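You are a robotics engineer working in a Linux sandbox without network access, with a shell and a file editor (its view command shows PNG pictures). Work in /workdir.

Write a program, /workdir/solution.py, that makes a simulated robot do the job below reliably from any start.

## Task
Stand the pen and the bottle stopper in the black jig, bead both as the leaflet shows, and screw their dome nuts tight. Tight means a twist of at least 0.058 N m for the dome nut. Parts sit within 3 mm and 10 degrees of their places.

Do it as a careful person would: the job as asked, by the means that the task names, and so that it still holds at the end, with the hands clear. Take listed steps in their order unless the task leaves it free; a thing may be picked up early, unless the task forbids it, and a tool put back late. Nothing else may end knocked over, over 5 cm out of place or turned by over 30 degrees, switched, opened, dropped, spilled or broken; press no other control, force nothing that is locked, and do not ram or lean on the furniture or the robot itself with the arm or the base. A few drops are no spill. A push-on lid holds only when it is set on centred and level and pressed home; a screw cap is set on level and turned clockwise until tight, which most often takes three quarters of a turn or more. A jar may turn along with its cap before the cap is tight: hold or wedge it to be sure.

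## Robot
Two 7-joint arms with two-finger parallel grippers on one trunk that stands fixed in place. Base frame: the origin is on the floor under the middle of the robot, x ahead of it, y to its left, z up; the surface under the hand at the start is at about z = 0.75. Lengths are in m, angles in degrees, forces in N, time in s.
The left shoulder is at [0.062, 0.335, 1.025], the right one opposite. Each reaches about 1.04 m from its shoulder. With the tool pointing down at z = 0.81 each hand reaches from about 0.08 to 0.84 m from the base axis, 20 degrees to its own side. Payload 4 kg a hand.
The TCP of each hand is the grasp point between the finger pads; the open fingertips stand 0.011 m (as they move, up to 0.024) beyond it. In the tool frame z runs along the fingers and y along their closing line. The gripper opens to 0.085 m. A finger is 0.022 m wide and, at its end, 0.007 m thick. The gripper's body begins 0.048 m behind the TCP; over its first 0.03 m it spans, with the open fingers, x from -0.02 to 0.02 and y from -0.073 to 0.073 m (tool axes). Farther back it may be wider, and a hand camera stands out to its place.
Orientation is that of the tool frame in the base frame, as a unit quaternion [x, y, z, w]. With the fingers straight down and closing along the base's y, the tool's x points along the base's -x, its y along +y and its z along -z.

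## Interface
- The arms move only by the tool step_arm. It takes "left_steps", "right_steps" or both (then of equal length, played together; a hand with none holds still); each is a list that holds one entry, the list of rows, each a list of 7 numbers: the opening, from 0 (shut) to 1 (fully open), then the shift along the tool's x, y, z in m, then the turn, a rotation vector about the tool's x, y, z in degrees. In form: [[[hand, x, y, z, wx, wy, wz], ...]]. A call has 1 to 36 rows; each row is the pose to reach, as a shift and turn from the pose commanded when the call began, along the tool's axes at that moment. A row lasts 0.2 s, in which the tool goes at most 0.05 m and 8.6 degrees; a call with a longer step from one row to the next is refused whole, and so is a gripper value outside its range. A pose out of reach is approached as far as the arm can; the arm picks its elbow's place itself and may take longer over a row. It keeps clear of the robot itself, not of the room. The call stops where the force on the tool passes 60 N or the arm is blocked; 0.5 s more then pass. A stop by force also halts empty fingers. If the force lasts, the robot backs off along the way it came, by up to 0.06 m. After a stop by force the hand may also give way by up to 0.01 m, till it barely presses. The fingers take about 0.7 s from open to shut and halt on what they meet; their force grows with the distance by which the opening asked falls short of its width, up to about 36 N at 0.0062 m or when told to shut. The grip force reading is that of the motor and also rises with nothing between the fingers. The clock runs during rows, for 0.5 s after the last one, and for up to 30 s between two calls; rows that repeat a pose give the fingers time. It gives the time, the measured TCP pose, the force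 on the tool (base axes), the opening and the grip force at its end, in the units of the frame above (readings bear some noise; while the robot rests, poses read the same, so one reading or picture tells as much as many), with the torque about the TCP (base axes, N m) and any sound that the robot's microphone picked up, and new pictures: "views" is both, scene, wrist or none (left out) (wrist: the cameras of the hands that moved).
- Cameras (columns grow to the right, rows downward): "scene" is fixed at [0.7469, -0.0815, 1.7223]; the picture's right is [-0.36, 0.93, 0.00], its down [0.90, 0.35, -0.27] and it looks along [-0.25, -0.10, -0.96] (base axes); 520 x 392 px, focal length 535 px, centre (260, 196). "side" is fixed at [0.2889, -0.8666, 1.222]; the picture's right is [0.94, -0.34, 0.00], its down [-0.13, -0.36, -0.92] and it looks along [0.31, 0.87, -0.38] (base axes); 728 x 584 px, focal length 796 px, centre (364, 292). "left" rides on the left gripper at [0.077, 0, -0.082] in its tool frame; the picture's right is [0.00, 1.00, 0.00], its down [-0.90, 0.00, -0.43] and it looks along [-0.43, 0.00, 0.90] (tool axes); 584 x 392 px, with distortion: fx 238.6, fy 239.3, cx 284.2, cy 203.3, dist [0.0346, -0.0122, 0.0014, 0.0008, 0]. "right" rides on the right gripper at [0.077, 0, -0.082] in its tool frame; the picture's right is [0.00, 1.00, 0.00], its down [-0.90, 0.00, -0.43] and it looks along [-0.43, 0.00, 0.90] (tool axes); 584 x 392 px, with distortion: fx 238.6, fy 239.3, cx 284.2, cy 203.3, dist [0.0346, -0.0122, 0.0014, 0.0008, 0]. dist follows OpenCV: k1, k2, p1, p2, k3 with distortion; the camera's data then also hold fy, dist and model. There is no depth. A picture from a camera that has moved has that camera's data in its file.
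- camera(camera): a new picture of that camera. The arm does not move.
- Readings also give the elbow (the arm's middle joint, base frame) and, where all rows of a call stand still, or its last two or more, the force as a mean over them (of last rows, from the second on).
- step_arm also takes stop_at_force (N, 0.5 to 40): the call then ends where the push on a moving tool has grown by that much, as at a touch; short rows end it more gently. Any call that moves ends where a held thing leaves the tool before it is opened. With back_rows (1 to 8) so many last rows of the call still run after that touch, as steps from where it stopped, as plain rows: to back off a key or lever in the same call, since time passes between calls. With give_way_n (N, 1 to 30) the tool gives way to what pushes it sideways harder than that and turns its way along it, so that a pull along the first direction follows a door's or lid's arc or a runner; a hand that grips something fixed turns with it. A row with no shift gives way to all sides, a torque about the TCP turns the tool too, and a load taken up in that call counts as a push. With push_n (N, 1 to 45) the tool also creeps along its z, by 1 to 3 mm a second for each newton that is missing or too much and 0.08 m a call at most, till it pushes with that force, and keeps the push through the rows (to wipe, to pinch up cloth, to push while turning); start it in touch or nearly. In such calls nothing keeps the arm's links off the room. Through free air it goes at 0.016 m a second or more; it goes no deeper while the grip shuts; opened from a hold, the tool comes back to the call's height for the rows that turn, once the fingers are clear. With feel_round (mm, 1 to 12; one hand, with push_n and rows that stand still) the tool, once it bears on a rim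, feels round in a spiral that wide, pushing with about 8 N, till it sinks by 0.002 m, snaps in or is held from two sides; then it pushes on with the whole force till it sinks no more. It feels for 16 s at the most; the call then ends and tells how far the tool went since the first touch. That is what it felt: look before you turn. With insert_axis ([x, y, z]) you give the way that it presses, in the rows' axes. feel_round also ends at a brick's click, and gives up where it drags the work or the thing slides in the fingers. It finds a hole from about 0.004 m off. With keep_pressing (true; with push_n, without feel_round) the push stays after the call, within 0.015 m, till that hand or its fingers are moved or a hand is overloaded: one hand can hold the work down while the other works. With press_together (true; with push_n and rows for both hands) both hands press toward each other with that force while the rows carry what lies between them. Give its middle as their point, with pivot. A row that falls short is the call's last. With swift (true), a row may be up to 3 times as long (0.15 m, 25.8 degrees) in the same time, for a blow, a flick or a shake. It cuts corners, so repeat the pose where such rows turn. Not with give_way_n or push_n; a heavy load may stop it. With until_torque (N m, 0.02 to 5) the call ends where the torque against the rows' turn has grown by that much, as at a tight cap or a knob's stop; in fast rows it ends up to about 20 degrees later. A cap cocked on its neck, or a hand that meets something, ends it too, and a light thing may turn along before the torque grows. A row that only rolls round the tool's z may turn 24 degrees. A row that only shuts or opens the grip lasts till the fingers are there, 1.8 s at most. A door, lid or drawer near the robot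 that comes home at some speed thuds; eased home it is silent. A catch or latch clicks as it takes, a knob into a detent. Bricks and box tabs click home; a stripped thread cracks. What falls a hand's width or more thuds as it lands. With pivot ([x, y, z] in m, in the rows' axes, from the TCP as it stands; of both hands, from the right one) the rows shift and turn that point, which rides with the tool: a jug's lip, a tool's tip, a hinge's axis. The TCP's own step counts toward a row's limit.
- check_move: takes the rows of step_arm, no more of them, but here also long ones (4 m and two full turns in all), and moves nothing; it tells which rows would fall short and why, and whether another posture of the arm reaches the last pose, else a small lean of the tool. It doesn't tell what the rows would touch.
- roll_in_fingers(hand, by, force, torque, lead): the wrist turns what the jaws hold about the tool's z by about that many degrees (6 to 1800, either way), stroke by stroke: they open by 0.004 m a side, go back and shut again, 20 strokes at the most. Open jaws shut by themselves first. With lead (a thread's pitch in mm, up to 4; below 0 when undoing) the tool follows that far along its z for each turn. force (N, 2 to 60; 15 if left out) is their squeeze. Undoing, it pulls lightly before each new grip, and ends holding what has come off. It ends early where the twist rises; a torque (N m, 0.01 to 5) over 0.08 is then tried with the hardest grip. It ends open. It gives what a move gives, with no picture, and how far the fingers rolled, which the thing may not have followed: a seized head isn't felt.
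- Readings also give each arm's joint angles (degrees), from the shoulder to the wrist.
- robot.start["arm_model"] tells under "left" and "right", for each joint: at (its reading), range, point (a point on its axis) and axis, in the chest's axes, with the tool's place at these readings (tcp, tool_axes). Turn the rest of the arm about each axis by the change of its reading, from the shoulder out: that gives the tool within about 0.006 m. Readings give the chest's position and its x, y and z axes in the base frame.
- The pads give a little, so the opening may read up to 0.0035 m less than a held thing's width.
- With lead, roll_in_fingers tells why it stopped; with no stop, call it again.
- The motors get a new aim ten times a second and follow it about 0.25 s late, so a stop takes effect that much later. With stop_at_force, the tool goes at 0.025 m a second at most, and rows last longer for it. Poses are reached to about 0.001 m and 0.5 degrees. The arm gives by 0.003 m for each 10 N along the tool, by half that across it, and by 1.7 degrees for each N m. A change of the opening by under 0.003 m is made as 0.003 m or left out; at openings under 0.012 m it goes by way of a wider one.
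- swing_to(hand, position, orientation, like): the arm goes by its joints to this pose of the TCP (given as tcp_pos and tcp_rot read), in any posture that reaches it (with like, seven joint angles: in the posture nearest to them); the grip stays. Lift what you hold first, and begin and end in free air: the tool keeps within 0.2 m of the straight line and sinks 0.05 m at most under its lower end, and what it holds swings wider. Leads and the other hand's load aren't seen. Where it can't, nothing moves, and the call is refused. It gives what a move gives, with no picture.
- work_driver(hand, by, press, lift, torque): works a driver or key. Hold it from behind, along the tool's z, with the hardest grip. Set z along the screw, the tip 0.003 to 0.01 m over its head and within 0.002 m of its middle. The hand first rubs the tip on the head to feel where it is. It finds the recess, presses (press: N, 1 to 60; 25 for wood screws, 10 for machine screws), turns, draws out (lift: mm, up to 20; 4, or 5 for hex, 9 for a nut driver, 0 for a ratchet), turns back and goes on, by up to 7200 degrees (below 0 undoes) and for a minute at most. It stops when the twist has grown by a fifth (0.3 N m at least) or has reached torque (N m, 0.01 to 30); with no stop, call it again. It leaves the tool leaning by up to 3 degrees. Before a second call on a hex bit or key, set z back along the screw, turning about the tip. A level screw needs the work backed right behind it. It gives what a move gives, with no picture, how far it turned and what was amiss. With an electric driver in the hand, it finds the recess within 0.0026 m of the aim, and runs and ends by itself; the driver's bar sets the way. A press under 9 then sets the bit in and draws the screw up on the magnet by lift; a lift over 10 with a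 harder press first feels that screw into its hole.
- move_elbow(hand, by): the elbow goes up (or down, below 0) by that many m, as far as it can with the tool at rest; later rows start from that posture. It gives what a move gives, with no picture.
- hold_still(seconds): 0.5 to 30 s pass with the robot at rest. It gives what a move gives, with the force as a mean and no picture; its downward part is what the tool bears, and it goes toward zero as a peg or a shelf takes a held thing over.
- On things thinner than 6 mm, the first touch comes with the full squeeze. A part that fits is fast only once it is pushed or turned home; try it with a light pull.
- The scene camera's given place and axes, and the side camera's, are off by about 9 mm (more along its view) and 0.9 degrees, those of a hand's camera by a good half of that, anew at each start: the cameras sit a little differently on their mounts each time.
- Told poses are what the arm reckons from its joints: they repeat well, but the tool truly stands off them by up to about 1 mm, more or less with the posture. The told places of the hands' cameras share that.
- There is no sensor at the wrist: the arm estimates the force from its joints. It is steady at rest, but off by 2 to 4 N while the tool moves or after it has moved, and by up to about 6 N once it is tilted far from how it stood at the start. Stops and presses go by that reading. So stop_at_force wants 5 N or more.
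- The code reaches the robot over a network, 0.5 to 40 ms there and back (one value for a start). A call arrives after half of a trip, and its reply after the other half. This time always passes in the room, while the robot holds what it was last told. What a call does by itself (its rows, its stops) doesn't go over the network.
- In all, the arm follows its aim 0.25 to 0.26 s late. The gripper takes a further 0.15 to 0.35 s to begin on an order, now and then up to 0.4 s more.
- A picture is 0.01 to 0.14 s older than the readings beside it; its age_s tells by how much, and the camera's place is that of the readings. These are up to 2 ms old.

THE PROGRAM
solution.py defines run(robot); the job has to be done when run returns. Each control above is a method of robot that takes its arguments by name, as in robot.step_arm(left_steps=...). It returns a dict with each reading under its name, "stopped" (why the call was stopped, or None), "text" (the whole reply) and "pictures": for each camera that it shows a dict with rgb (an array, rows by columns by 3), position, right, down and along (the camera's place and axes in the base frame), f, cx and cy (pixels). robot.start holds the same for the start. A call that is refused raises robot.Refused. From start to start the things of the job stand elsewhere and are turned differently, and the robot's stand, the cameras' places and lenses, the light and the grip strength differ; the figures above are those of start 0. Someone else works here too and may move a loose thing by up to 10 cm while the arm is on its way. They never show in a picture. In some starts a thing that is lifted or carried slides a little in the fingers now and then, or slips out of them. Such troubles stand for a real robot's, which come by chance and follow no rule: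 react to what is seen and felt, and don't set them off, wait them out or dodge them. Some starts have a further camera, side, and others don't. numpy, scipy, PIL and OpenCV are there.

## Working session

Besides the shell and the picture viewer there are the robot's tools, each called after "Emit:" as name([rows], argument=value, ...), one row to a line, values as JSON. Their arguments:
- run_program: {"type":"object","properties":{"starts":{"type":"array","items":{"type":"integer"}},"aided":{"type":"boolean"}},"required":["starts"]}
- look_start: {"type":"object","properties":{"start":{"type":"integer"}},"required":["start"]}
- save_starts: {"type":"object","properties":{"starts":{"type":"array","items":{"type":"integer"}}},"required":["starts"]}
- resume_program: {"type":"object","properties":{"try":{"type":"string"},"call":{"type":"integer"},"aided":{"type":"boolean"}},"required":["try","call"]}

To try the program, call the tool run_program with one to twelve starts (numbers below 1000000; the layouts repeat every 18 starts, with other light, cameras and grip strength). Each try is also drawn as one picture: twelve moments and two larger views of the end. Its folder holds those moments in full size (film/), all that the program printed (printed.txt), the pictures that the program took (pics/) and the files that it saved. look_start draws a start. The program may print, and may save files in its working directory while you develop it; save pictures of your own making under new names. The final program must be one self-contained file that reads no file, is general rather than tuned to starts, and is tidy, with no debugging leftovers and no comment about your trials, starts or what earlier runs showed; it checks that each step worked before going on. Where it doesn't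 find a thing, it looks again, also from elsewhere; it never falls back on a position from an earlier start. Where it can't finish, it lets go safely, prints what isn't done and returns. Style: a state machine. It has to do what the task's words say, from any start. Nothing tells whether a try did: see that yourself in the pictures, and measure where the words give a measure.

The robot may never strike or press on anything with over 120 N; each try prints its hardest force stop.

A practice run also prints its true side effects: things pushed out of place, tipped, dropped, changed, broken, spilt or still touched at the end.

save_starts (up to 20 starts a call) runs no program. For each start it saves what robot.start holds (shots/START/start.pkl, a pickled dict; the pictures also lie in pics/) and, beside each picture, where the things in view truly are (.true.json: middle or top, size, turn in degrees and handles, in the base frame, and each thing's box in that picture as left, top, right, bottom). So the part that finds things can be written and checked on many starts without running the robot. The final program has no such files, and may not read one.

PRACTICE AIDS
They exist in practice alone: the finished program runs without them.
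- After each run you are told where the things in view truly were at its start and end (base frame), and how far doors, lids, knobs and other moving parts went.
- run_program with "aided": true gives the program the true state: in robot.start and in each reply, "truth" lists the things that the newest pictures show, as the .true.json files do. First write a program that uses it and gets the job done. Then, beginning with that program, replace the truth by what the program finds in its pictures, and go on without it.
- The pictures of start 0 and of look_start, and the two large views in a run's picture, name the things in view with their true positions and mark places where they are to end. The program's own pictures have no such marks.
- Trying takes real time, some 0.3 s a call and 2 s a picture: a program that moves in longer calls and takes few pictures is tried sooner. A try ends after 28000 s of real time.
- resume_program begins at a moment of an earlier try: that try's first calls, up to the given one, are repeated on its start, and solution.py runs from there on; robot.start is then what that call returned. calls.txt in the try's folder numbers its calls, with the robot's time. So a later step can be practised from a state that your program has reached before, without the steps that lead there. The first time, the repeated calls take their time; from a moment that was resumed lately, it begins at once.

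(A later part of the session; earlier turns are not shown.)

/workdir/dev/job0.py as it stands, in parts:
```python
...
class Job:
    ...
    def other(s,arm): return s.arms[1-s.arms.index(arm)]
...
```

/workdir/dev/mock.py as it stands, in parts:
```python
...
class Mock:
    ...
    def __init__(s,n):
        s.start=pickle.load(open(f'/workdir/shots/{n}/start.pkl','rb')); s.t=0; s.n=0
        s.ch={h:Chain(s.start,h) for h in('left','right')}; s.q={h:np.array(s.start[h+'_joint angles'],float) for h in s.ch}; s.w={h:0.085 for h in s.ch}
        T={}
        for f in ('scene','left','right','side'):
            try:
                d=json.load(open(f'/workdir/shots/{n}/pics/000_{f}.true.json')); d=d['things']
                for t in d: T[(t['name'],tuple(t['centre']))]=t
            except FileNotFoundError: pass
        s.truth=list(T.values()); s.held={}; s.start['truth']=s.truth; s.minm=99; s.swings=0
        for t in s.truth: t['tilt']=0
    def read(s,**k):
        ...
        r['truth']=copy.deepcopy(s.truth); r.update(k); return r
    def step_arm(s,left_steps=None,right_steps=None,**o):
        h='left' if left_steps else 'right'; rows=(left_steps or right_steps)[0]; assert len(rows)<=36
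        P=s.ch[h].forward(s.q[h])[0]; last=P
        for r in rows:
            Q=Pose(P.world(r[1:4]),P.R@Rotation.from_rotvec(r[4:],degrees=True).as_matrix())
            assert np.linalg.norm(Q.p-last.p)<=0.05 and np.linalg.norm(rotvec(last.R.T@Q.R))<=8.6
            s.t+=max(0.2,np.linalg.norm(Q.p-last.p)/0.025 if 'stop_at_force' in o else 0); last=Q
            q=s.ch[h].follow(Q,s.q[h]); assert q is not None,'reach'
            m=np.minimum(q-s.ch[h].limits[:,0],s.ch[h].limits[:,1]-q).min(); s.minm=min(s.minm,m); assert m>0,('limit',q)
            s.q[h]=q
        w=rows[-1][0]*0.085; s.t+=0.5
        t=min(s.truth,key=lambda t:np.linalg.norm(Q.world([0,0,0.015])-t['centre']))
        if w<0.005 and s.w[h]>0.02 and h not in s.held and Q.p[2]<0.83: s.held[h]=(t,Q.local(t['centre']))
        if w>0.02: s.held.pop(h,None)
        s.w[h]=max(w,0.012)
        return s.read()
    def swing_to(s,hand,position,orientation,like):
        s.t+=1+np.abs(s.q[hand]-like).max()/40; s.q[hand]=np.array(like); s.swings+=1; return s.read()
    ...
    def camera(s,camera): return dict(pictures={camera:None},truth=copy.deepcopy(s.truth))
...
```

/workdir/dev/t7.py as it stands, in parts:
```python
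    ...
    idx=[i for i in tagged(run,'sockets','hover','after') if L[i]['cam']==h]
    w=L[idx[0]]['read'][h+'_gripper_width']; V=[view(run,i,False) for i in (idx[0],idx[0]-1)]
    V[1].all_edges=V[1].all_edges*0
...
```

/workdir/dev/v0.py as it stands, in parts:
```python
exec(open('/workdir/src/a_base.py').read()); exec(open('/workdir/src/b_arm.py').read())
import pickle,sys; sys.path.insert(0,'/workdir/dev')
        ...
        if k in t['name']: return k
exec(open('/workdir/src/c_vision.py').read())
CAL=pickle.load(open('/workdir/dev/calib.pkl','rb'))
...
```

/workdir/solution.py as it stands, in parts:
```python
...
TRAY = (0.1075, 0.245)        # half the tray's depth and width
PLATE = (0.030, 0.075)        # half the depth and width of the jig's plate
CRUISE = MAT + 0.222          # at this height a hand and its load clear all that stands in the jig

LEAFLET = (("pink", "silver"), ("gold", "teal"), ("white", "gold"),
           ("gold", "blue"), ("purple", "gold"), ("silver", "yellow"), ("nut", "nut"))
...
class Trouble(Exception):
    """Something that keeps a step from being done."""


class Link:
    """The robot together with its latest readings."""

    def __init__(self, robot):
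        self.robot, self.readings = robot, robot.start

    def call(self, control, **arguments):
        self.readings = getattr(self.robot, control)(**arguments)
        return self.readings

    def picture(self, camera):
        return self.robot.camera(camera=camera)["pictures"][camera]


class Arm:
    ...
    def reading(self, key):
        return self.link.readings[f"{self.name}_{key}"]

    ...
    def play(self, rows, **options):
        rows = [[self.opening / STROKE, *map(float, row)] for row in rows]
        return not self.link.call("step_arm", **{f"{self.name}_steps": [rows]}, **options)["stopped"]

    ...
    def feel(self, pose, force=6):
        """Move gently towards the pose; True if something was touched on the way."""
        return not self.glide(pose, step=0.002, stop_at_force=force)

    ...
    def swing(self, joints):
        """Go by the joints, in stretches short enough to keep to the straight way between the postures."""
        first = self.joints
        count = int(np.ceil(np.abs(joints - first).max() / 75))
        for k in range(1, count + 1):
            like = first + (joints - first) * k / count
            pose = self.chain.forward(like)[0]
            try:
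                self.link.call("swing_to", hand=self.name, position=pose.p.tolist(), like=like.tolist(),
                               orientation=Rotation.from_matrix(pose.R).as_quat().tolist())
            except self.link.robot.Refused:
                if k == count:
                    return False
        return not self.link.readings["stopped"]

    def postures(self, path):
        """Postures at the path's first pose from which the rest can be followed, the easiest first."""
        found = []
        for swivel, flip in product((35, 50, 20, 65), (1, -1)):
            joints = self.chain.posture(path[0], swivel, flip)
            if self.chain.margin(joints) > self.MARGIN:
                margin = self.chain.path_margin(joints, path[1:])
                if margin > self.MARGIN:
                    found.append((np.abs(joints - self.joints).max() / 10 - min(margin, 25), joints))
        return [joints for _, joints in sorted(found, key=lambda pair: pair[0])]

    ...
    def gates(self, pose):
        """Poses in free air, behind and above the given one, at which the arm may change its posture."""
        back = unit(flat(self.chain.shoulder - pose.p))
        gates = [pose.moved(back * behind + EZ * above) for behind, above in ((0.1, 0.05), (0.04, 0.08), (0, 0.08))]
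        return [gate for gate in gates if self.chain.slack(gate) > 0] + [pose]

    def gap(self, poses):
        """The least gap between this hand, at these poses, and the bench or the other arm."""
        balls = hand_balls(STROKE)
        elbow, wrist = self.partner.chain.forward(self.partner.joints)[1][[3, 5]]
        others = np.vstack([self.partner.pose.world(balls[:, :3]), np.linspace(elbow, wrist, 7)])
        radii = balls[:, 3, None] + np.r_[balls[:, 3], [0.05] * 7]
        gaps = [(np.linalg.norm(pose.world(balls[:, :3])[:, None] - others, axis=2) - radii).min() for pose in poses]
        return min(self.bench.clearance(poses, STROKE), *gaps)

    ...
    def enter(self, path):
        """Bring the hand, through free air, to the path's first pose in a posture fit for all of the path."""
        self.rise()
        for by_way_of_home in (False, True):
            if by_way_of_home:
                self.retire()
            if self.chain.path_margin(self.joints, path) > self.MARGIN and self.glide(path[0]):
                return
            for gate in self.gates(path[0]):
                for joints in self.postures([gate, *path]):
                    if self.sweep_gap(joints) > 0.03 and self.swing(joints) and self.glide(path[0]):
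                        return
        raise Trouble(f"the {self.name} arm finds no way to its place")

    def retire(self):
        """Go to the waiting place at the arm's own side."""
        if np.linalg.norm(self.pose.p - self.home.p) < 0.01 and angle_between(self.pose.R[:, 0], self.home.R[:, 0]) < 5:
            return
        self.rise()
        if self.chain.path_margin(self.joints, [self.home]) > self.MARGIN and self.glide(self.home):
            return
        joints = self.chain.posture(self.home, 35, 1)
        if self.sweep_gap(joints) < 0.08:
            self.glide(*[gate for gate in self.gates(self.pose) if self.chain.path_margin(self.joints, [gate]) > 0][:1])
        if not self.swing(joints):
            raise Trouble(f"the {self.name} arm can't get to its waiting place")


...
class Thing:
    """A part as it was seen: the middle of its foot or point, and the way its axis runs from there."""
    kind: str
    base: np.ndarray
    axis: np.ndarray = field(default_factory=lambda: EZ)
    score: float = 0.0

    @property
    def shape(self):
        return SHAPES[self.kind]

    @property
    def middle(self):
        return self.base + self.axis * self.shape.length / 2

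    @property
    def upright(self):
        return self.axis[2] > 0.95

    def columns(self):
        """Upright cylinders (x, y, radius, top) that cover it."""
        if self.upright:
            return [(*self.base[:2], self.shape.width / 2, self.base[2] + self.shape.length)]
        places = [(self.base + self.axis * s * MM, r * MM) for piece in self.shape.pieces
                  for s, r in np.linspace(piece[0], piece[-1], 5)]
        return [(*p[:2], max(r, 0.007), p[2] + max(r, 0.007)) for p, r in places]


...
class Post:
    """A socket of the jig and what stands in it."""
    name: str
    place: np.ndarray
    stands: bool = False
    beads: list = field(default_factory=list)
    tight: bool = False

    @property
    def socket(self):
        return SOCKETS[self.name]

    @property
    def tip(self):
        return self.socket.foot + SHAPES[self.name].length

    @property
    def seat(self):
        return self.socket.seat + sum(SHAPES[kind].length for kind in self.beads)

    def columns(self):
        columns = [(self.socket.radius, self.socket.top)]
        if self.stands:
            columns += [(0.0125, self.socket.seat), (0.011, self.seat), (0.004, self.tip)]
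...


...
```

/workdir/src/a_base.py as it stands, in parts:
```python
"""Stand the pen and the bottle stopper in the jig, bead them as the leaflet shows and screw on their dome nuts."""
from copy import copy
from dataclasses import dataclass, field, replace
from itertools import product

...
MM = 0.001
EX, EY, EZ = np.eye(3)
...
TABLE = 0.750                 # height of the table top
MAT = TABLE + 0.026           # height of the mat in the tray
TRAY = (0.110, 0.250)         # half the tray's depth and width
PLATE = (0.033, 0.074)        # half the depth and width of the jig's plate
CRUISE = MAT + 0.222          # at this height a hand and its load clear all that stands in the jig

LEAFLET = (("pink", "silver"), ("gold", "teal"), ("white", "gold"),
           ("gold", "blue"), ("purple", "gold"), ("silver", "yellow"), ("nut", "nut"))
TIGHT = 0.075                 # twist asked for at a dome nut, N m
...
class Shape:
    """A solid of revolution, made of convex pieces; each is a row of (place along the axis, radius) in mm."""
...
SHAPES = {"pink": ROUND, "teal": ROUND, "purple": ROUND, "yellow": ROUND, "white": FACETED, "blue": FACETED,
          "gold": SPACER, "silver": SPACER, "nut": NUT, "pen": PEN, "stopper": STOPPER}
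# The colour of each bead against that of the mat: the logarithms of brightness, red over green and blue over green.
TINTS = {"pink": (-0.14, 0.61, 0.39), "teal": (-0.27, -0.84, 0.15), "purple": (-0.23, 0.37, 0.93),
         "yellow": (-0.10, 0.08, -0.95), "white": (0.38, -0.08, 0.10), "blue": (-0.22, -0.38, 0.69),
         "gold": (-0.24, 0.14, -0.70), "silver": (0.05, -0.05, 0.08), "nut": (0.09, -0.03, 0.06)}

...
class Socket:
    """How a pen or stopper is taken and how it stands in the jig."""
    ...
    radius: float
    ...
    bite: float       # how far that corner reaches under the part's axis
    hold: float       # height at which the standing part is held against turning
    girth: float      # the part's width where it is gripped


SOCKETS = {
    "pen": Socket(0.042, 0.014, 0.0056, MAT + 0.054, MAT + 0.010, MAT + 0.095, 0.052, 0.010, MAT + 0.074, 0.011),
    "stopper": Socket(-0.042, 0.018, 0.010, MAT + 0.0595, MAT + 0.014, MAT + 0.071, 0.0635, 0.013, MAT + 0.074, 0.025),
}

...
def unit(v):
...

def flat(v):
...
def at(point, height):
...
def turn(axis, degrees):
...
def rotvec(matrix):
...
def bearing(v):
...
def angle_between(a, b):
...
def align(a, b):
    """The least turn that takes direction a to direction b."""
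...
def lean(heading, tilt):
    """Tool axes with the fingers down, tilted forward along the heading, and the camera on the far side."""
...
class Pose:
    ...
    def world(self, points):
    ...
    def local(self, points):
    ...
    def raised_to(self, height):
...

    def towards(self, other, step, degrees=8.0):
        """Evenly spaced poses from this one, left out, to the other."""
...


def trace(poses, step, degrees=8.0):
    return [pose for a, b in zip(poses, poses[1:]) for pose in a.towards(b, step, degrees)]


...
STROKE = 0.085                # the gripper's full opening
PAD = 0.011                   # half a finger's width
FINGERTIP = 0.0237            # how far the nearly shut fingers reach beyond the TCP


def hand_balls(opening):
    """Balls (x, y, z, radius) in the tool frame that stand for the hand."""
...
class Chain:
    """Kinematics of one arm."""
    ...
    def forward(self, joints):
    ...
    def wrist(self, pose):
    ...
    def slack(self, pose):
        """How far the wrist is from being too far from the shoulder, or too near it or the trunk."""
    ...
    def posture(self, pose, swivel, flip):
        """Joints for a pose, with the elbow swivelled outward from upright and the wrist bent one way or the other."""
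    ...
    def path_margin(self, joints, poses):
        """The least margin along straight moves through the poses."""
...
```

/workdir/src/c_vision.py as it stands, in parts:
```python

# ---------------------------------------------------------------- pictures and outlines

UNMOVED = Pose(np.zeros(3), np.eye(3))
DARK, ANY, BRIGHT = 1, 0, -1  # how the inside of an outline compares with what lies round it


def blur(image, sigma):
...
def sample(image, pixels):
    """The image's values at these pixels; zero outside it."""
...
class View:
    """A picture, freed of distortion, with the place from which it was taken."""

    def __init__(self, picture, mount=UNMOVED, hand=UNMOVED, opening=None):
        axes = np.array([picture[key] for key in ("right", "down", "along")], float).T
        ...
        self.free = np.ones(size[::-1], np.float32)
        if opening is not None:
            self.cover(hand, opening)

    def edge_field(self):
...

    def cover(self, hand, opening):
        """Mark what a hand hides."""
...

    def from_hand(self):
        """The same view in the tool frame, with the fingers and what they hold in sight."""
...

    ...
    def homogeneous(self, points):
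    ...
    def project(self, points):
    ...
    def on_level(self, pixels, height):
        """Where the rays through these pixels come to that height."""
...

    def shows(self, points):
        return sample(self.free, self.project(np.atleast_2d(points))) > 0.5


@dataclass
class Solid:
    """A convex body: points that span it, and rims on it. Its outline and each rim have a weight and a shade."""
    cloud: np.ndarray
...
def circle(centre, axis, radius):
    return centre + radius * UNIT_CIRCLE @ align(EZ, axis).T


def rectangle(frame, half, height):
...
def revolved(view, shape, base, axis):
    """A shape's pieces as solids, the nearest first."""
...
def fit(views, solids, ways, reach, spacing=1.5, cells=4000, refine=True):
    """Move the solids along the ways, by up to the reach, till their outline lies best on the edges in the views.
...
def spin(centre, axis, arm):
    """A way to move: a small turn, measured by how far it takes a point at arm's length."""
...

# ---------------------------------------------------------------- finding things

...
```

View /workdir/v/a.png

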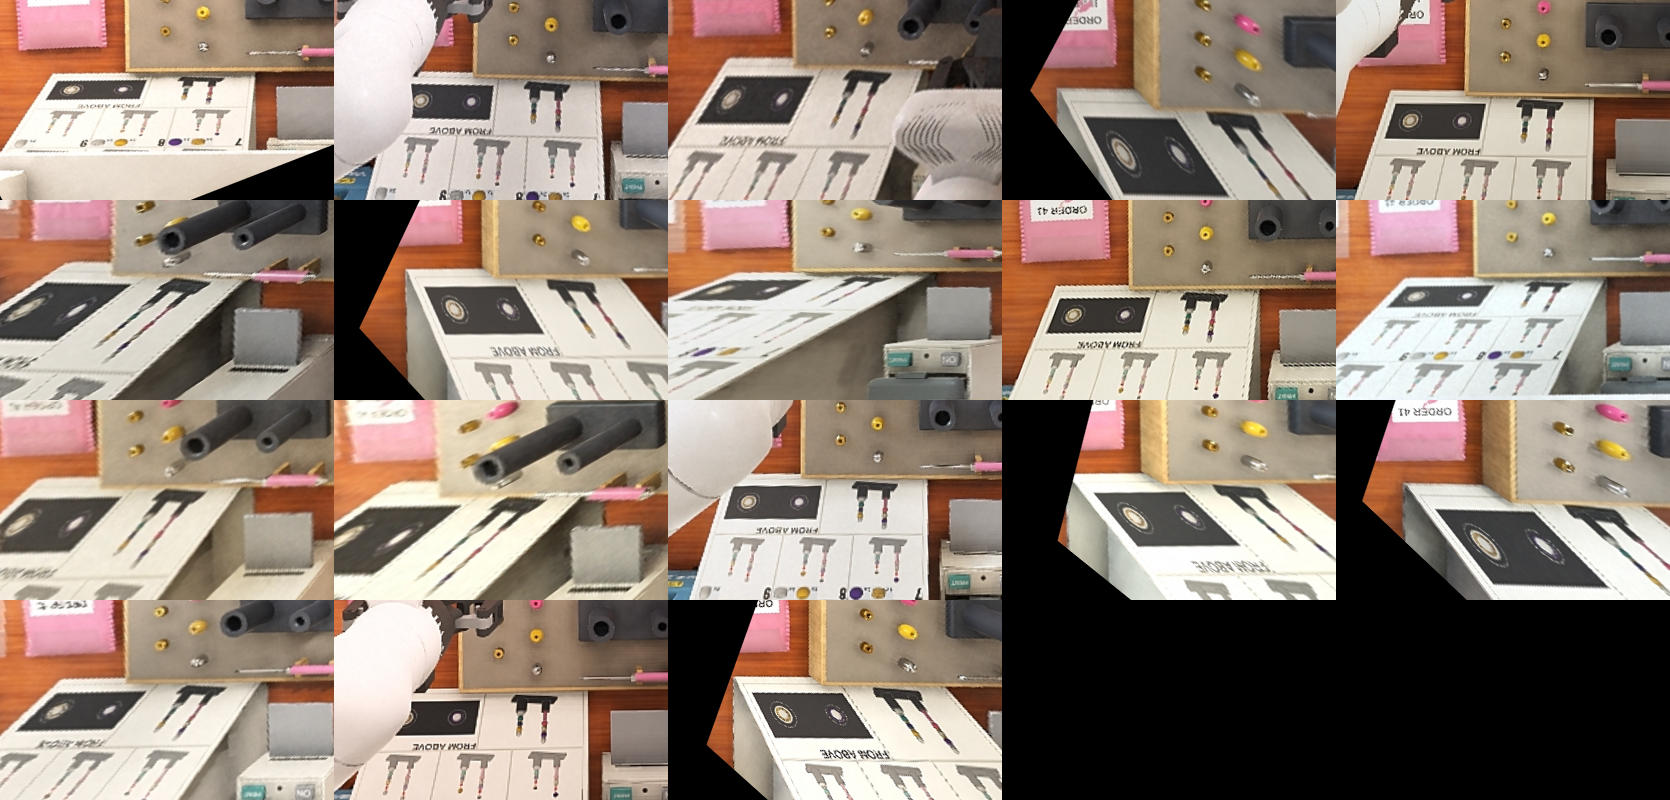

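```bash
cd /workdir && cp -r src src_old && python - <<'E'
import re
p='src/a_base.py'; s=open(p).read()
s=s.replace("from copy import copy\nfrom dataclasses import dataclass, field, replace\n","from collections import Counter\nfrom copy import copy\nfrom dataclasses import dataclass, field, replace\nfrom enum import Enum\n")
s=s.replace("PLATE = (0.033, 0.074)        # half the depth and width of the jig's plate\n","PLATE = (0.030, 0.075)        # half the depth and width of the jig's plate\nPLATE_TOP = MAT + 0.010\nRESTED = MAT + 0.018          # height of the axis of a pen or stopper that lies on its rests\n")
s=s.replace('''LEAFLET = (("pink", "silver"), ("gold", "teal"), ("white", "gold"),
           ("gold", "blue"), ("purple", "gold"), ("silver", "yellow"), ("nut", "nut"))''','''LEAFLET = {"pen": ("pink", "gold", "white", "gold", "purple", "silver", "nut"),
           "stopper": ("silver", "teal", "gold", "blue", "gold", "yellow", "nut")}''')
s=s.replace('''# The colour of each bead against that of the mat: the logarithms of brightness, red over green and blue over green.
''','''BEADS = [kind for kind in SHAPES if kind not in LEAFLET]
# The colour of each part against that of the mat: the logarithms of brightness, red over green and blue over green.
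''')
s=s.replace('''"nut": (0.09, -0.03, 0.06)}''','''"nut": (0.09, -0.03, 0.06),
         "pen": (0.25, 0.30, 0.33), "stopper": (-0.80, -0.05, 0.06)}''')
s=s.replace('''    hold: float       # height at which the standing part is held against turning
    girth: float      # the part's width where it is gripped
''','''    rests: tuple      # distances from the point to the rests on which the part lies at first
    squeeze: float    # the opening asked for to hold the standing part against turning
''')
s=s.replace('''    "pen": Socket(0.042, 0.014, 0.0056, MAT + 0.054, MAT + 0.010, MAT + 0.095, 0.052, 0.010, MAT + 0.074, 0.011),
    "stopper": Socket(-0.042, 0.018, 0.010, MAT + 0.0595, MAT + 0.014, MAT + 0.071, 0.0635, 0.013, MAT + 0.074, 0.025),
}''','''    "pen": Socket(0.042, 0.014, 0.0056, MAT + 0.054, MAT + 0.010, MAT + 0.095, 0.052, 0.010, (0.025, 0.073), 0.0),
    "stopper": Socket(-0.042, 0.018, 0.010, MAT + 0.0595, MAT + 0.014, MAT + 0.071, 0.0635, 0.013, (0.036, 0.103), 0.021),
}
HOLD = MAT + 0.074            # height at which a standing part is held against turning''')
s=s.replace('''    def towards(self, other''','''    def gap_to(self, other):
        """The distance and the angle to another pose."""
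        return np.linalg.norm(other.p - self.p), np.linalg.norm(rotvec(self.R.T @ other.R))

    def near(self, other, distance, degrees):
        return np.all(np.less(self.gap_to(other), (distance, degrees)))

    def towards(self, other''')
s=s.replace('''FINGERTIP = 0.0237            # how far the nearly shut fingers reach beyond the TCP
''','''FINGERTIP = 0.0237            # how far the nearly shut fingers reach beyond the TCP
CORNER = np.array([-PAD, 0, FINGERTIP])  # the lowest edge of the fingers of a hand that leans forward
''')
s=s.replace('''def trace(poses''','''UNMOVED = Pose(np.zeros(3), np.eye(3))


def trace(poses''')
open(p,'w').write(s)
E
cat > src/b_arm.py <<'E'


class Trouble(Exception):
    """Something that keeps a step from being done."""


class Link:
    """The robot together with its latest readings."""

    def __init__(self, robot):
        self.robot, self.readings = robot, robot.start

    def call(self, control, **arguments):
        try:
            self.readings = getattr(self.robot, control)(**arguments)
        except self.robot.Refused as refusal:
            raise Trouble(f"{control} was refused: {refusal}") from refusal
        return self.readings

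    def picture(self, camera):
        return self.robot.camera(camera=camera)["pictures"][camera]


class Arm:
    """One arm with its gripper and camera."""

    MARGIN = 8.0

    def __init__(self, link, bench, name):
        self.link, self.bench, self.name, self.partner = link, bench, name, None
        self.chain = Chain(link.robot.start, name)
        self.opening = min(self.width, STROKE)
        self.mount = UNMOVED
        self.home = Pose(at(self.chain.shoulder + [0.36, 0.065 * self.chain.side, 0], CRUISE + 0.05), lean(0, 20))

    def reading(self, key):
        return self.link.readings[f"{self.name}_{key}"]

    @property
    def pose(self):
        return Pose(np.array(self.reading("tcp_pos"), float), Rotation.from_quat(self.reading("tcp_rot")).as_matrix())

    @property
    def joints(self):
        return np.array(self.reading("joint angles"), float)

    @property
    def width(self):
        return self.reading("gripper_width")

    @property
    def waiting(self):
        return self.pose.near(self.home, 0.01, 5)

    def heading(self, place):
        return bearing(place - self.chain.shoulder)

    def balls(self):
        """Centres and radii of balls that stand for the hand and the forearm."""
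        hand, (elbow, wrist) = hand_balls(self.width), self.chain.forward(self.joints)[1][[3, 5]]
        return np.vstack([self.pose.world(hand[:, :3]), np.linspace(elbow, wrist, 7)]), np.r_[hand[:, 3], [0.05] * 7]

    def look(self):
        view = View(self.link.picture(self.name), self.mount, self.pose)
        for arm in (self, self.partner):
            view = view.covered(circle(centre, centre - view.pose.p, radius) for centre, radius in zip(*arm.balls()))
        return view

    def play(self, rows, **options):
        """Run the rows; False if the arm was stopped."""
        rows = [[self.opening / STROKE, *map(float, row)] for row in rows]
        return not self.link.call("step_arm", **{f"{self.name}_steps": [rows]}, **options)["stopped"]

    def glide(self, poses, step, **options):
        """Go through the poses in straight lines; False if the arm was stopped on the way."""
        ahead = trace([self.pose, *poses], step)
        while ahead:
            origin, rows = self.pose, []
            ahead[:1] = origin.towards(ahead[0], step + 0.002, 8.4)
            while ahead and len(rows) < 35 and (not rows or np.linalg.norm(rows[-1][3:]) < 165):
                pose = ahead.pop(0)
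                rows.append(np.r_[origin.local(pose.p), rotvec(origin.R.T @ pose.R)])
            if not self.play(rows + rows[-1:], **options):
                return False
            if not self.pose.near(pose, 0.006, 3):
                raise Trouble(f"the {self.name} arm falls short of its aim")
        return True

    def move(self, *poses, step=0.045):
        if not self.glide(poses, step):
            raise Trouble(f"the {self.name} arm was stopped: {self.link.readings['stopped']}")

    def settle(self, *poses):
        """Move through the poses and take out what error is left at the last."""
        self.move(*poses, step=0.02)
        if not self.pose.near(poses[-1], 0.6 * MM, 1):
            self.move(poses[-1])

    def feel(self, pose, force=6):
        """Move gently towards the pose; True if something was touched on the way."""
        return not self.glide([pose], 0.002, stop_at_force=force)

    def grip(self, opening):
        self.opening = opening
        self.play([np.zeros(6)] * 2)
        return self.width

    def swing(self, joints):
        """Go by the joints, in stretches short enough to keep to the straight way between the postures."""
        first = self.joints
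        count = max(1, int(np.ceil(np.abs(joints - first).max() / 75)))
        for like in np.linspace(first, joints, count + 1)[1:]:
            pose = self.chain.forward(like)[0]
            try:
                stopped = self.link.call("swing_to", hand=self.name, position=pose.p.tolist(), like=like.tolist(),
                                         orientation=Rotation.from_matrix(pose.R).as_quat().tolist())["stopped"]
            except Trouble:
                continue
            if stopped:
                raise Trouble(f"the {self.name} arm was stopped: {stopped}")
        return self.pose.near(pose, 0.01, 5)

    def high(self, pose, height=CRUISE):
        """The pose lifted to a height, and drawn back as far as it takes to be within reach."""
        pose = pose.raised_to(max(height, pose.p[2]))
        back = -unit(flat(self.chain.wrist(pose)))
        for distance in np.arange(0, 0.25, 0.005):
            if self.chain.slack(pose.moved(back * distance)) > 0.002:
                return pose.moved(back * distance)
        return pose

    def postures(self, path):
        """Postures at the path's first pose from which the rest can be followed, the easiest first."""
        if min(map(self.chain.slack, path)) < 0:
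            return []
        found = []
        for swivel, flip in product((35, 50, 20, 65), (1, -1)):
            joints = self.chain.posture(path[0], swivel, flip)
            if self.chain.margin(joints) > self.MARGIN:
                margin = self.chain.path_margin(joints, path[1:])
                if margin > self.MARGIN:
                    found.append((np.abs(joints - self.joints).max() / 10 - min(margin, 25), joints))
        return [joints for _, joints in sorted(found, key=lambda pair: pair[0])]

    def gates(self, pose):
        """Poses in free air, behind and above the given one, at which the arm may change its posture."""
        back = unit(flat(self.chain.shoulder - pose.p))
        gates = [pose.moved(back * behind + EZ * above) for behind, above in ((0.1, 0.05), (0.04, 0.08), (0, 0.08))]
        return [gate for gate in gates if self.chain.slack(gate) > 0] + [pose]

    def gap(self, poses):
        """The least gap between this hand, at these poses, and the bench or the other arm."""
        balls, (others, radii) = hand_balls(self.opening), self.partner.balls()
        gaps = [np.linalg.norm(pose.world(balls[:, :3])[:, None] - others, axis=2) - radii - balls[:, 3:] for pose in poses]
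        return min(self.bench.clearance(poses, self.opening), np.min(gaps))

    def sweep_gap(self, joints):
        return self.gap([self.chain.forward(q)[0] for q in np.linspace(self.joints, joints, 20)])

    def can_glide(self, lift, path):
        return (lift.gap_to(path[0])[1] < 140 and self.gap(trace([lift, path[0]], 0.03)) > 0.01
                and self.chain.path_margin(self.joints, [lift, *path]) > self.MARGIN)

    def travel(self, route, onward=()):
        """Go through free air to the route's first pose and along it, in a posture fit for what follows as well."""
        path = [*route, *onward]
        for by_way_of_home in (False, True):
            if by_way_of_home:
                self.retire()
            lift = self.high(self.pose)
            if self.can_glide(lift, path):
                return self.move(lift, *route)
            self.rise()
            for gate in self.gates(path[0]):
                for joints in self.postures([gate, *path]):
                    if self.sweep_gap(joints) > 0.03 and self.swing(joints):
                        return self.move(*route)
        raise Trouble(f"the {self.name} arm finds no way to its place")

    def rise(self):
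        if self.pose.p[2] < CRUISE - 0.003:
            self.move(self.high(self.pose))

    def retire(self):
        """Go to the waiting place at the arm's own side."""
        if self.waiting:
            return
        if self.can_glide(self.high(self.pose), [self.home]):
            return self.move(self.high(self.pose), self.home)
        self.rise()
        joints = self.chain.posture(self.home, 35, 1)
        gates = [gate for gate in self.gates(self.pose) if self.chain.path_margin(self.joints, [gate]) > 0]
        if self.sweep_gap(joints) < 0.08 and gates:
            self.move(gates[0])
        if not self.swing(joints):
            raise Trouble(f"the {self.name} arm can't get to its waiting place")


# ---------------------------------------------------------------- what is known of the bench


@dataclass(eq=False)
class Thing:
    """A part as it was seen: the middle of its foot or point, and the way its axis runs from there."""
    kind: str
    base: np.ndarray
    axis: np.ndarray = field(default_factory=lambda: EZ)
    score: float = 0.0

    @property
    def shape(self):
        return SHAPES[self.kind]

    @property
    def middle(self):
        return self.base + self.axis * self.shape.length / 2

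    @property
    def upright(self):
        return self.axis[2] > 0.95

    def moved(self, shift):
        return replace(self, base=self.base + shift)

    def pivoted(self, centre, axis, degrees):
        R = turn(axis, degrees)
        return replace(self, base=centre + R @ (self.base - centre), axis=R @ self.axis)

    def inside(self, frame):
        """The same part, given in a frame."""
        return replace(self, base=frame.local(self.base), axis=self.axis @ frame.R)

    def outside(self, frame):
        return replace(self, base=frame.world(self.base), axis=frame.R @ self.axis)

    def balls(self):
        """Balls (x, y, z, radius) along its axis."""
        return np.array([(*(self.base + self.axis * s * MM), r * MM) for piece in self.shape.pieces
                         for s, r in np.linspace(piece[0], piece[-1], 7)])

    def columns(self):
        """Upright cylinders (x, y, radius, top) that cover it."""
        if self.kind in BEADS:
            return [(*self.middle[:2], self.shape.width / 2, self.middle[2] + self.shape.width / 2)]
        return [(x, y, max(r, 0.005), z + r) for x, y, z, r in self.balls()]


@dataclass(eq=False)
class Post:
    """A socket of the jig and what stands in it."""
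    name: str
    place: np.ndarray = None
    stands: bool = False
    beads: list = field(default_factory=list)
    tight: bool = False

    @property
    def socket(self):
        return SOCKETS[self.name]

    @property
    def tip(self):
        return self.socket.foot + SHAPES[self.name].length

    @property
    def seat(self):
        """Height at which the next bead comes to rest."""
        return self.socket.seat + sum(SHAPES[kind].length for kind in self.beads)

    @property
    def missing(self):
        """The parts that are still to be put here, in their order."""
        return [self.name] * (not self.stands) + list(LEAFLET[self.name][len(self.beads):])

    def columns(self):
        columns = [(self.socket.radius, self.socket.top)]
        if self.stands:
            columns += [(SHAPES[self.name].width / 2 + MM, self.socket.seat), (0.004, self.tip)]
        if self.beads:
            columns += [(0.011, self.seat + 0.005)]
        return [(*self.place[:2], radius, top) for radius, top in columns]


class Bench:
    """The tray, the jig on it and the loose parts."""

    def __init__(self):
        self.tray = self.jig = None
        self.posts = {name: Post(name) for name in SOCKETS}
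        self.loose = []
        self.rests = {}

    def set_jig(self, frame):
        self.jig = frame
        for post in self.posts.values():
            post.place = frame.world([0, post.socket.side, 0])

    def note_rests(self, thing):
        """A pen or stopper that lies level and high shows where its rests are."""
        if thing.kind not in self.rests and abs(thing.middle[2] - RESTED) < 0.004:
            across = np.cross(thing.axis, EZ) * thing.shape.width / 5
            self.rests[thing.kind] = [(*(thing.base + thing.axis * s + across * k)[:2], 0.005, RESTED + 0.003)
                                      for s, k in product(SOCKETS[thing.kind].rests, range(-2, 3))]

    def ground(self, points):
        """Height of the plate, the mat or the table under the points."""
        def over(frame, half):
            return (np.abs(frame.local(points)[..., :2]) < half).all(-1)
        return np.select([over(self.jig, PLATE), over(self.tray, TRAY)], [PLATE_TOP, MAT], TABLE)

    def columns(self, without=()):
        """Upright cylinders (x, y, radius, top) that cover all that stands about."""
        columns = [column for thing in [*self.posts.values(), *self.loose] if thing not in without
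                   for column in thing.columns()]
        return columns + [column for rest in self.rests.values() for column in rest]

    def clearance(self, poses, opening, without=(), load=None):
        """The least gap between a hand at these poses, with its load, and what stands about.

        The fingertips and the load may touch down.
        """
        balls = np.vstack([hand_balls(opening), load.balls()]) if load else hand_balls(opening)
        centres = np.concatenate([pose.world(balls[:, :3]) for pose in poses])
        radii, soft = np.tile(balls[:, 3], len(poses)), np.tile(balls[:, 2] > -0.025, len(poses))
        if self.jig is None:
            return (centres[:, 2] - radii).min() - MAT - 0.07
        backdrop = TRAY[0] + np.minimum(0.41 * (centres[:, 2] - TABLE), 0.085) - self.tray.local(centres)[:, 0]
        ground = centres[:, 2] - self.ground(centres) + 0.02 * soft
        x, y, radius, top = np.array(self.columns(without)).reshape(-1, 4, 1).swapaxes(0, 1)
        aside, above = np.hypot(centres[:, 0] - x, centres[:, 1] - y) - radius, centres[:, 2] - top
        gaps = np.hypot(np.maximum(aside, 0), np.maximum(above, 0)) + np.minimum(np.maximum(aside, above), 0)
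        return (np.vstack([backdrop, ground, gaps]) - radii).min()
E
python - <<'E'
p='/workdir/src/c_vision.py'; s=open(p).read()
s=s.replace("UNMOVED = Pose(np.zeros(3), np.eye(3))\n","")
s=s.replace("def __init__(self, picture, mount=UNMOVED, hand=UNMOVED, opening=None):","def __init__(self, picture, mount, hand):")
s=s.replace('''        if opening is not None:
            self.cover(hand, opening)
''','')
a=s.index("    def cover(self"); b=s.index("    def from_hand")
s=s[:a]+'''    def covered(self, clouds):
        """The same view, blind where the bodies that these clouds of points span are in the way."""
        view = copy(self)
        view.free, view.blurred = self.free.copy(), {}
        for cloud in clouds:
            if self.homogeneous(cloud)[:, 2].min() > 0.02:
                hull = cv2.convexHull(np.int32(np.round(self.project(cloud))))
                cv2.fillConvexPoly(view.free, hull, 0)
                cv2.polylines(view.free, [hull], True, 0, 5)
        view.edges = self.all_edges * view.free[..., None]
        return view

    def shifted(self, shift):
        view = copy(self)
        view.told = self.told.moved(shift)
        return view

'''+s[b:]
a=s.index("# ---------------------------------------------------------------- finding things")
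s=s[:a]+'''# ---------------------------------------------------------------- finding the tray and the jig


def tray_solids(_, frame):
    return [Solid(rectangle(frame, TRAY, MAT - 0.001), [(rectangle(frame, np.subtract(TRAY, 0.006), MAT), 0.5, DARK)])]


def column_cloud(x, y, radius, top, bottom=MAT):
    return np.vstack([circle(np.array([x, y, z]), EZ, radius) for z in (top, bottom)])


def jig_solids(view, frame, posts):
    """The jig's sockets and plate; what stands in the sockets only hides them."""
    hiding, sockets = [], []
    for post in posts:
        socket, place = post.socket, frame.world([0, post.socket.side, post.socket.top])
        rims = [(circle(place, EZ, socket.radius), 0.5, ANY)]
        if post.stands:
            hiding += [Solid(column_cloud(*place[:2], *column[2:], socket.top), weight=0) for column in post.columns()[1:]]
        else:
            rims.append((circle(place, EZ, socket.bore), 3.0, DARK))
        sockets.append(Solid(column_cloud(*place[:2], socket.radius, socket.top, PLATE_TOP), rims))
    plate = Solid(np.vstack([rectangle(frame, PLATE, MAT), rectangle(frame, PLATE, PLATE_TOP)]), shade=DARK)
    return [*hiding, *sorted(sockets, key=lambda solid: np.linalg.norm(solid.cloud[0] - view.pose.p)), plate]


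def refine_frame(views, solids, frame, reach, arm):
    """Shift and turn a flat frame till the solids that it carries fit the views."""
    for reach in (reach, 0.002):
        (x, y, swing), score = fit(views, lambda view: solids(view, frame), [EX, EY, spin(frame.p, EZ, arm)], reach, 3)
        frame = Pose(frame.p + [x, y, 0], turn(EZ, np.degrees(swing / arm)) @ frame.R)
    return frame, score


def search_frame(view, solids, middle, reach, headings, arm):
    """The place and heading, within reach of the middle, at which the solids fit the view best."""
    found = []
    for heading in headings:
        frame = Pose(flat(middle), turn(EZ, heading))
        shift, score = fit([view], lambda view: solids(view, frame), [EX, EY], reach, 8, refine=False)
        found.append((score, frame.moved([*shift, 0])))
    found.sort(key=lambda pair: -pair[0])
    return max((refine_frame([view], solids, frame, 0.012, arm) for _, frame in found[:4]), key=lambda pair: pair[1])


def find_tray(view):
    return search_frame(view, tray_solids, view.on_level(view.lens[:2, 2], MAT), 0.25, range(-40, 41, 4), TRAY[1])


def find_jig(views, bench, anywhere=False):
    """The jig, near its last place or anywhere on the tray."""
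    def solids(view, frame):
        return jig_solids(view, frame, bench.posts.values())

    if anywhere:
        return search_frame(views[0], solids, bench.tray.p, (0.11, 0.2), range(0, 360, 10), PLATE[1])
    return refine_frame(views, solids, bench.jig, 0.006, PLATE[1])


# ---------------------------------------------------------------- finding loose parts


def part_solids(view, thing):
    solids = revolved(view, thing.shape, thing.base, thing.axis)
    if thing.shape.capped:
        # Of a chrome dome among light things little shows but the room that it mirrors.
        glint = thing.base + thing.axis * (thing.shape.length - thing.shape.width / 2) + EZ * 0.0027
        solids[0].weight = 0.4
        solids[0].rims.append((circle(glint, view.pose.p - glint, 0.0054), 1.0, BRIGHT))
    if thing.kind in LEAFLET:
        # The barrel shows better than the chrome at its ends.
        for solid in solids:
            solid.weight = 1.0 if np.linalg.norm(solid.cloud.mean(0) - barrel(thing)) < MM else 0.5
    return solids


def barrel(thing):
    """The middle of the coloured piece of a pen or stopper."""
    (first, _), (last, _) = thing.shape.pieces[1]
    return thing.base + thing.axis * (first + last) / 2 * MM


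def level_grid(frame, half, height, step):
    x, y = np.meshgrid(np.arange(-half[0], half[0], step), np.arange(-half[1], half[1], step))
    return frame.world(np.stack([x, y, np.full_like(x, height)], -1))


def mat_colour(view, tray):
    spots = level_grid(tray, np.subtract(TRAY, 0.01), MAT, 0.008).reshape(-1, 3)
    spots = spots[view.shows(spots)]
    return np.median(sample(view.colour, view.project(spots)), 0) if len(spots) else np.full(3, 150.0)


def tint(colour, mat):
    red, green, blue = np.moveaxis(np.log((np.maximum(colour, 0) + 8) / (mat + 8)), -1, 0)
    return np.stack([(red + green + blue) / 3, red - green, blue - green], -1)


def bead_tint(view, thing, mat):
    facing = view.pose.p - thing.middle
    spots = np.vstack([circle(thing.middle, facing, share * thing.shape.width / 2) for share in (0.5, 0.65, 0.8)])
    return tint(np.median(sample(view.colour, view.project(spots)), 0), mat)


def tint_error(seen, kind):
    return np.linalg.norm((seen - TINTS[kind]) * (0.4, 1, 1), axis=-1) / (0.2 + 0.25 * np.linalg.norm(TINTS[kind][1:]))


def resting(kind, middle, ground, axis):
    shape = SHAPES[kind]
    height = shape.length / 2 if axis[2] else shape.width / 2
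    return Thing(kind, at(middle, ground + height) - axis * shape.length / 2, axis)


def identify(view, spot, ground, mat, axes):
    """The bead or nut, with one of these axes, that best accounts for what shows at a spot; or None."""
    colour = bead_tint(view, resting("white", spot, ground, EZ), mat)
    found = []
    for kind, axis in product(BEADS, axes):
        if tint_error(colour, kind) < 3:
            thing = resting(kind, spot, ground, axis)
            shift, score = fit([view], lambda view: part_solids(view, thing), [EX, EY], 0.007)
            thing = thing.moved([*shift, 0])
            thing.score = score - 0.8 * tint_error(bead_tint(view, thing, mat), kind) ** 2
            found.append(thing)
    return max(found, key=lambda thing: thing.score, default=None)


def busy_spots(view, frame, half, height):
    """The places of an area round which a bead's worth of edges gathers, the busiest first."""
    grid = level_grid(frame, half, height, MM)
    strength = np.maximum(sample(np.linalg.norm(view.edges[..., :2], axis=2), view.project(grid)) - 0.7, 0)
    ringed = blur(strength, 5) - blur(strength, 12)
    peaks = (ringed == ndimage.maximum_filter(ringed, 17)) & (ringed > 0.08)
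    return [spot for spot in grid[peaks][np.argsort(-ringed[peaks])] if view.shows_well(spot)]


def find_beads(view, tray):
    """The beads and nuts that stand on the mat."""
    mat = mat_colour(view, tray)
    spots = busy_spots(view, tray, np.subtract(TRAY, 0.008), MAT + 0.008)[:40]
    things = [identify(view, spot, MAT, mat, [EZ]) for spot in spots]
    return [thing for thing in things if thing and thing.score > 1.3]


def find_lying(view, kind, tray):
    """A lying pen or stopper, found by the colour of its barrel and then by its outline; or None."""
    grid = level_grid(tray, np.add(TRAY, 0.06), RESTED, MM)
    pixels = view.project(grid)
    alike = (tint_error(tint(sample(view.colour, pixels), mat_colour(view, tray)), kind) < 0.9) & view.shows(grid)
    labels, count = ndimage.label(ndimage.binary_opening(alike, np.ones((4, 4))))
    (first, radius), (last, _) = SHAPES[kind].pieces[1]
    found = []
    for label in 1 + np.flatnonzero(np.abs(np.log(np.bincount(labels.ravel())[1:] / ((last - first) * 2 * radius))) < 0.9):
        for heading in range(0, 360, 10):
            thing = Thing(kind, np.zeros(3), turn(EZ, heading) @ EX)
            thing = thing.moved(grid[labels == label].mean(0) - barrel(thing))
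            shift, thing.score = fit([view], lambda view: part_solids(view, thing), [EX, EY], 0.012, 3, refine=False)
            found.append(thing.moved([*shift, 0]))
    found.sort(key=lambda thing: -thing.score)
    found = [refine_long([view], thing, [EX, EY], [EZ], 0.008) for thing in found[:4]]
    return max(found, key=lambda thing: thing.score, default=None)


def refine_long(views, thing, directions, axes, reach):
    """Shift a pen or stopper along the directions and turn it about the axes till it fits the views."""
    for reach in (reach, 0.002):
        pivot, arm = barrel(thing), 0.06
        ways = [*directions, *(spin(pivot, axis, arm) for axis in axes)]
        shifts, score = fit(views, lambda view: part_solids(view, thing), ways, reach, 2, 8000)
        for axis, shift in zip(axes, shifts[len(directions):]):
            thing = thing.pivoted(pivot, axis, np.degrees(shift / arm))
        thing = replace(thing.moved(shifts[:len(directions)] @ directions), score=score)
    return thing


# ---------------------------------------------------------------- the hand's camera, what it holds, and the rods

SIGHTING = 0.035              # the opening at which a camera is set right by its own fingers


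def finger_solids(_):
    """The light strips on the fingers' near sides, in the tool frame."""
    strips = [np.array([[PAD, side * (SIGHTING / 2 + y), z] for y, z in
                        ((0.0017, -0.0145), (0.0017, 0.0194), (0.0068, 0.0194), (0.0068, -0.0145))]) for side in (1, -1)]
    return [Solid(strip, [(strip, 1.0, BRIGHT)]) for strip in strips]


def calibrate(views, tray):
    """How a camera truly sits: so that the fingers show where they are, and each bead at one place in all views.

    Also gives how many sightings of beads agree with it.
    """
    def seat(x):
        for view in views:
            view.mount = Pose(x[:3] * MM, Rotation.from_rotvec(x[3:] / 10, degrees=True).as_matrix())

    def scatter():
        places = np.array([view.on_level(seen, heights) for view, seen in zip(views, pixels)])
        return (places[1:] - places[0])[..., :2] / MM

    def errors(x):
        seat(x)
        fingers = views[0].from_hand().pose.world(fingers_seen) @ sight / MM * (4, 4, 0.7)
        return np.r_[np.nan_to_num(scatter()).ravel() * 0.7, fingers, x / 30]

    seat(np.zeros(6))
    near = [view.from_hand() for view in views]
    line = unit(-near[0].pose.p)
    sight = np.array([np.cross(EY, line), EY, line]).T
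    shift, _ = fit(near, finger_solids, sight.T, (0.013, 0.013, 0.028), cells=12000)
    fingers_seen = near[0].pose.local(sight @ shift)
    x = np.r_[-sight @ shift @ near[0].pose.R / MM, 0, 0, 0]
    seat(x)
    for tolerance in (2.0, 0.4):
        sights = [[thing for thing in find_beads(view, tray) if thing.kind != "nut"] for view in views]
        heights = np.array([MAT + thing.shape.length for thing in sights[0]])
        pixels = np.full((len(views), len(heights), 2), np.nan)
        for (i, view), (j, first) in product(enumerate(views), enumerate(sights[0])):
            for thing in sights[i]:
                if thing.kind == first.kind and np.linalg.norm(thing.base - first.base) < 0.024:
                    pixels[i, j] = view.project(at(thing.base, heights[j]))
        x = least_squares(errors, x, loss="cauchy", f_scale=tolerance).x
        seat(x)
    return views[0].mount, np.sum(np.linalg.norm(scatter(), axis=-1) < 1.5)


def held_solids(view, thing):
    solids = revolved(view, thing.shape, thing.base, thing.axis)
    solids[0].rims = [(rim, 0.5 if shade else weight, ANY) for rim, weight, shade in solids[0].rims]
    return solids


def find_held(views, thing):
    """Where, in the tool frame, a bead or nut truly sits between the fingers."""
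    views = [view.from_hand() for view in views]
    across, found = np.cross(EY, unit(thing.middle - views[0].pose.p)), []
    for tilt in range(-40, 41, 4):
        guess = thing.pivoted(thing.middle, EY, tilt)
        shift, score = fit(views, lambda view: held_solids(view, guess), [across, EY], (0.008, 0.001))
        found.append(replace(guess.moved(shift @ [across, EY]), score=score - (tilt / 60) ** 2))
    return max(found, key=lambda thing: thing.score)


def registered(view, bench):
    """The view, shifted so that the jig shows where it is known to be; and how well the jig shows."""
    ways = view.pose.R.T[:2]
    shift, score = fit([view], lambda view: jig_solids(view, bench.jig, bench.posts.values()), ways, 0.005)
    return view.shifted(-shift @ ways), score


def post_solids(view, post, axis=EZ):
    """What shows of a standing part above its socket, with its beads; the rod's top comes first."""
    shape, socket = SHAPES[post.name], post.socket
    point, solids = at(post.place, socket.foot), []
    height = socket.seat - socket.foot
    for kind in post.beads:
        if kind != "nut":
            solids = revolved(view, replace(SHAPES[kind], bore=0), point + axis * height, axis) + solids
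            height += SHAPES[kind].length
    rod = Shape((((height / MM, 2), (shape.length / MM, 2)),))
    sunk = (socket.top - socket.foot) / MM
    body = Shape(tuple(((max(a, sunk), r), end) for (a, r), end in shape.pieces[:-1] if end[0] > sunk))
    tip = point + axis * (shape.length - 0.001)
    top = [Solid(circle(tip, view.pose.p - tip, 0.002), weight=3.0, shade=BRIGHT), *revolved(view, rod, point, axis)]
    if "nut" in post.beads:
        top = part_solids(view, Thing("nut", tip - axis * 0.003, axis))
    return [*top, *solids, *revolved(view, body, point, axis)]


def find_post(views, post):
    """A standing part as it truly leans and sits in its socket."""
    point, length = at(post.place, post.socket.foot), SHAPES[post.name].length
    ways = [spin(point, EY, length), spin(point, -EX, length), EZ]
    (x, y, z), score = fit(views, lambda view: post_solids(view, post), ways, (0.006, 0.006, 0.003))
    axis = unit([x, y, length])
    shift, _ = fit(views, lambda view: post_solids(view, post, axis)[:1 if "nut" in post.beads else 2], [EX, EY], 0.0012)
    return Thing(post.name, point + [*shift, z], axis, score)
'''
s=s.replace('''    def shows(self, points):
        return sample(self.free, self.project(np.atleast_2d(points))) > 0.5
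''','''    def shows(self, points):
        return sample(self.free, self.project(np.atleast_2d(points))) > 0.5

    def shows_well(self, spot):
        """Whether a bead at this spot would be seen whole, and from above."""
        return angle_between(self.pose.p - spot, EZ) < 50 and self.shows(circle(spot, EZ, 0.008)).all()
''')
s=s.replace("UNIT_CIRCLE @ align(EZ, axis).T","UNIT_CIRCLE @ align(EZ, unit(axis)).T")
open(p,'w').write(s)
E
df -h /workdir | tail -1; ls runs/014_start1/pics | head -5; head -8 runs/014_start1/calls.txt; du -sh runs
```

```text
/dev/vda        252G  2.2G   80G   3% /
000_left.json
000_left.png
000_right.json
000_right.png
000_scene.json
1 3.4 s swing_to
2 6.7 s swing_to
3 10.1 s swing_to
4 13.6 s swing_to
5 17.0 s swing_to
6 20.6 s swing_to
7 23.7 s step_arm
8 23.7 s camera
623M	runs
```

```bash
cd /workdir && wc -l src/*.py && ls src src_old && python -c "
for f in ('a_base','b_arm','c_vision'): exec(open(f'/workdir/src/{f}.py').read())
print('ok')" && ls runs/014_start1/pics | sed -n 6,16p
```

```text
  282 src/a_base.py
  332 src/b_arm.py
  483 src/c_vision.py
 1097 total
src:
a_base.py
b_arm.py
c_vision.py

src_old:
a_base.py
b_arm.py
c_vision.py
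ok
000_scene.png
000_side.json
000_side.png
011_left.json
011_left.png
014_left.json
014_left.png
019_right.json
019_right.png
021_right.json
021_right.png
```

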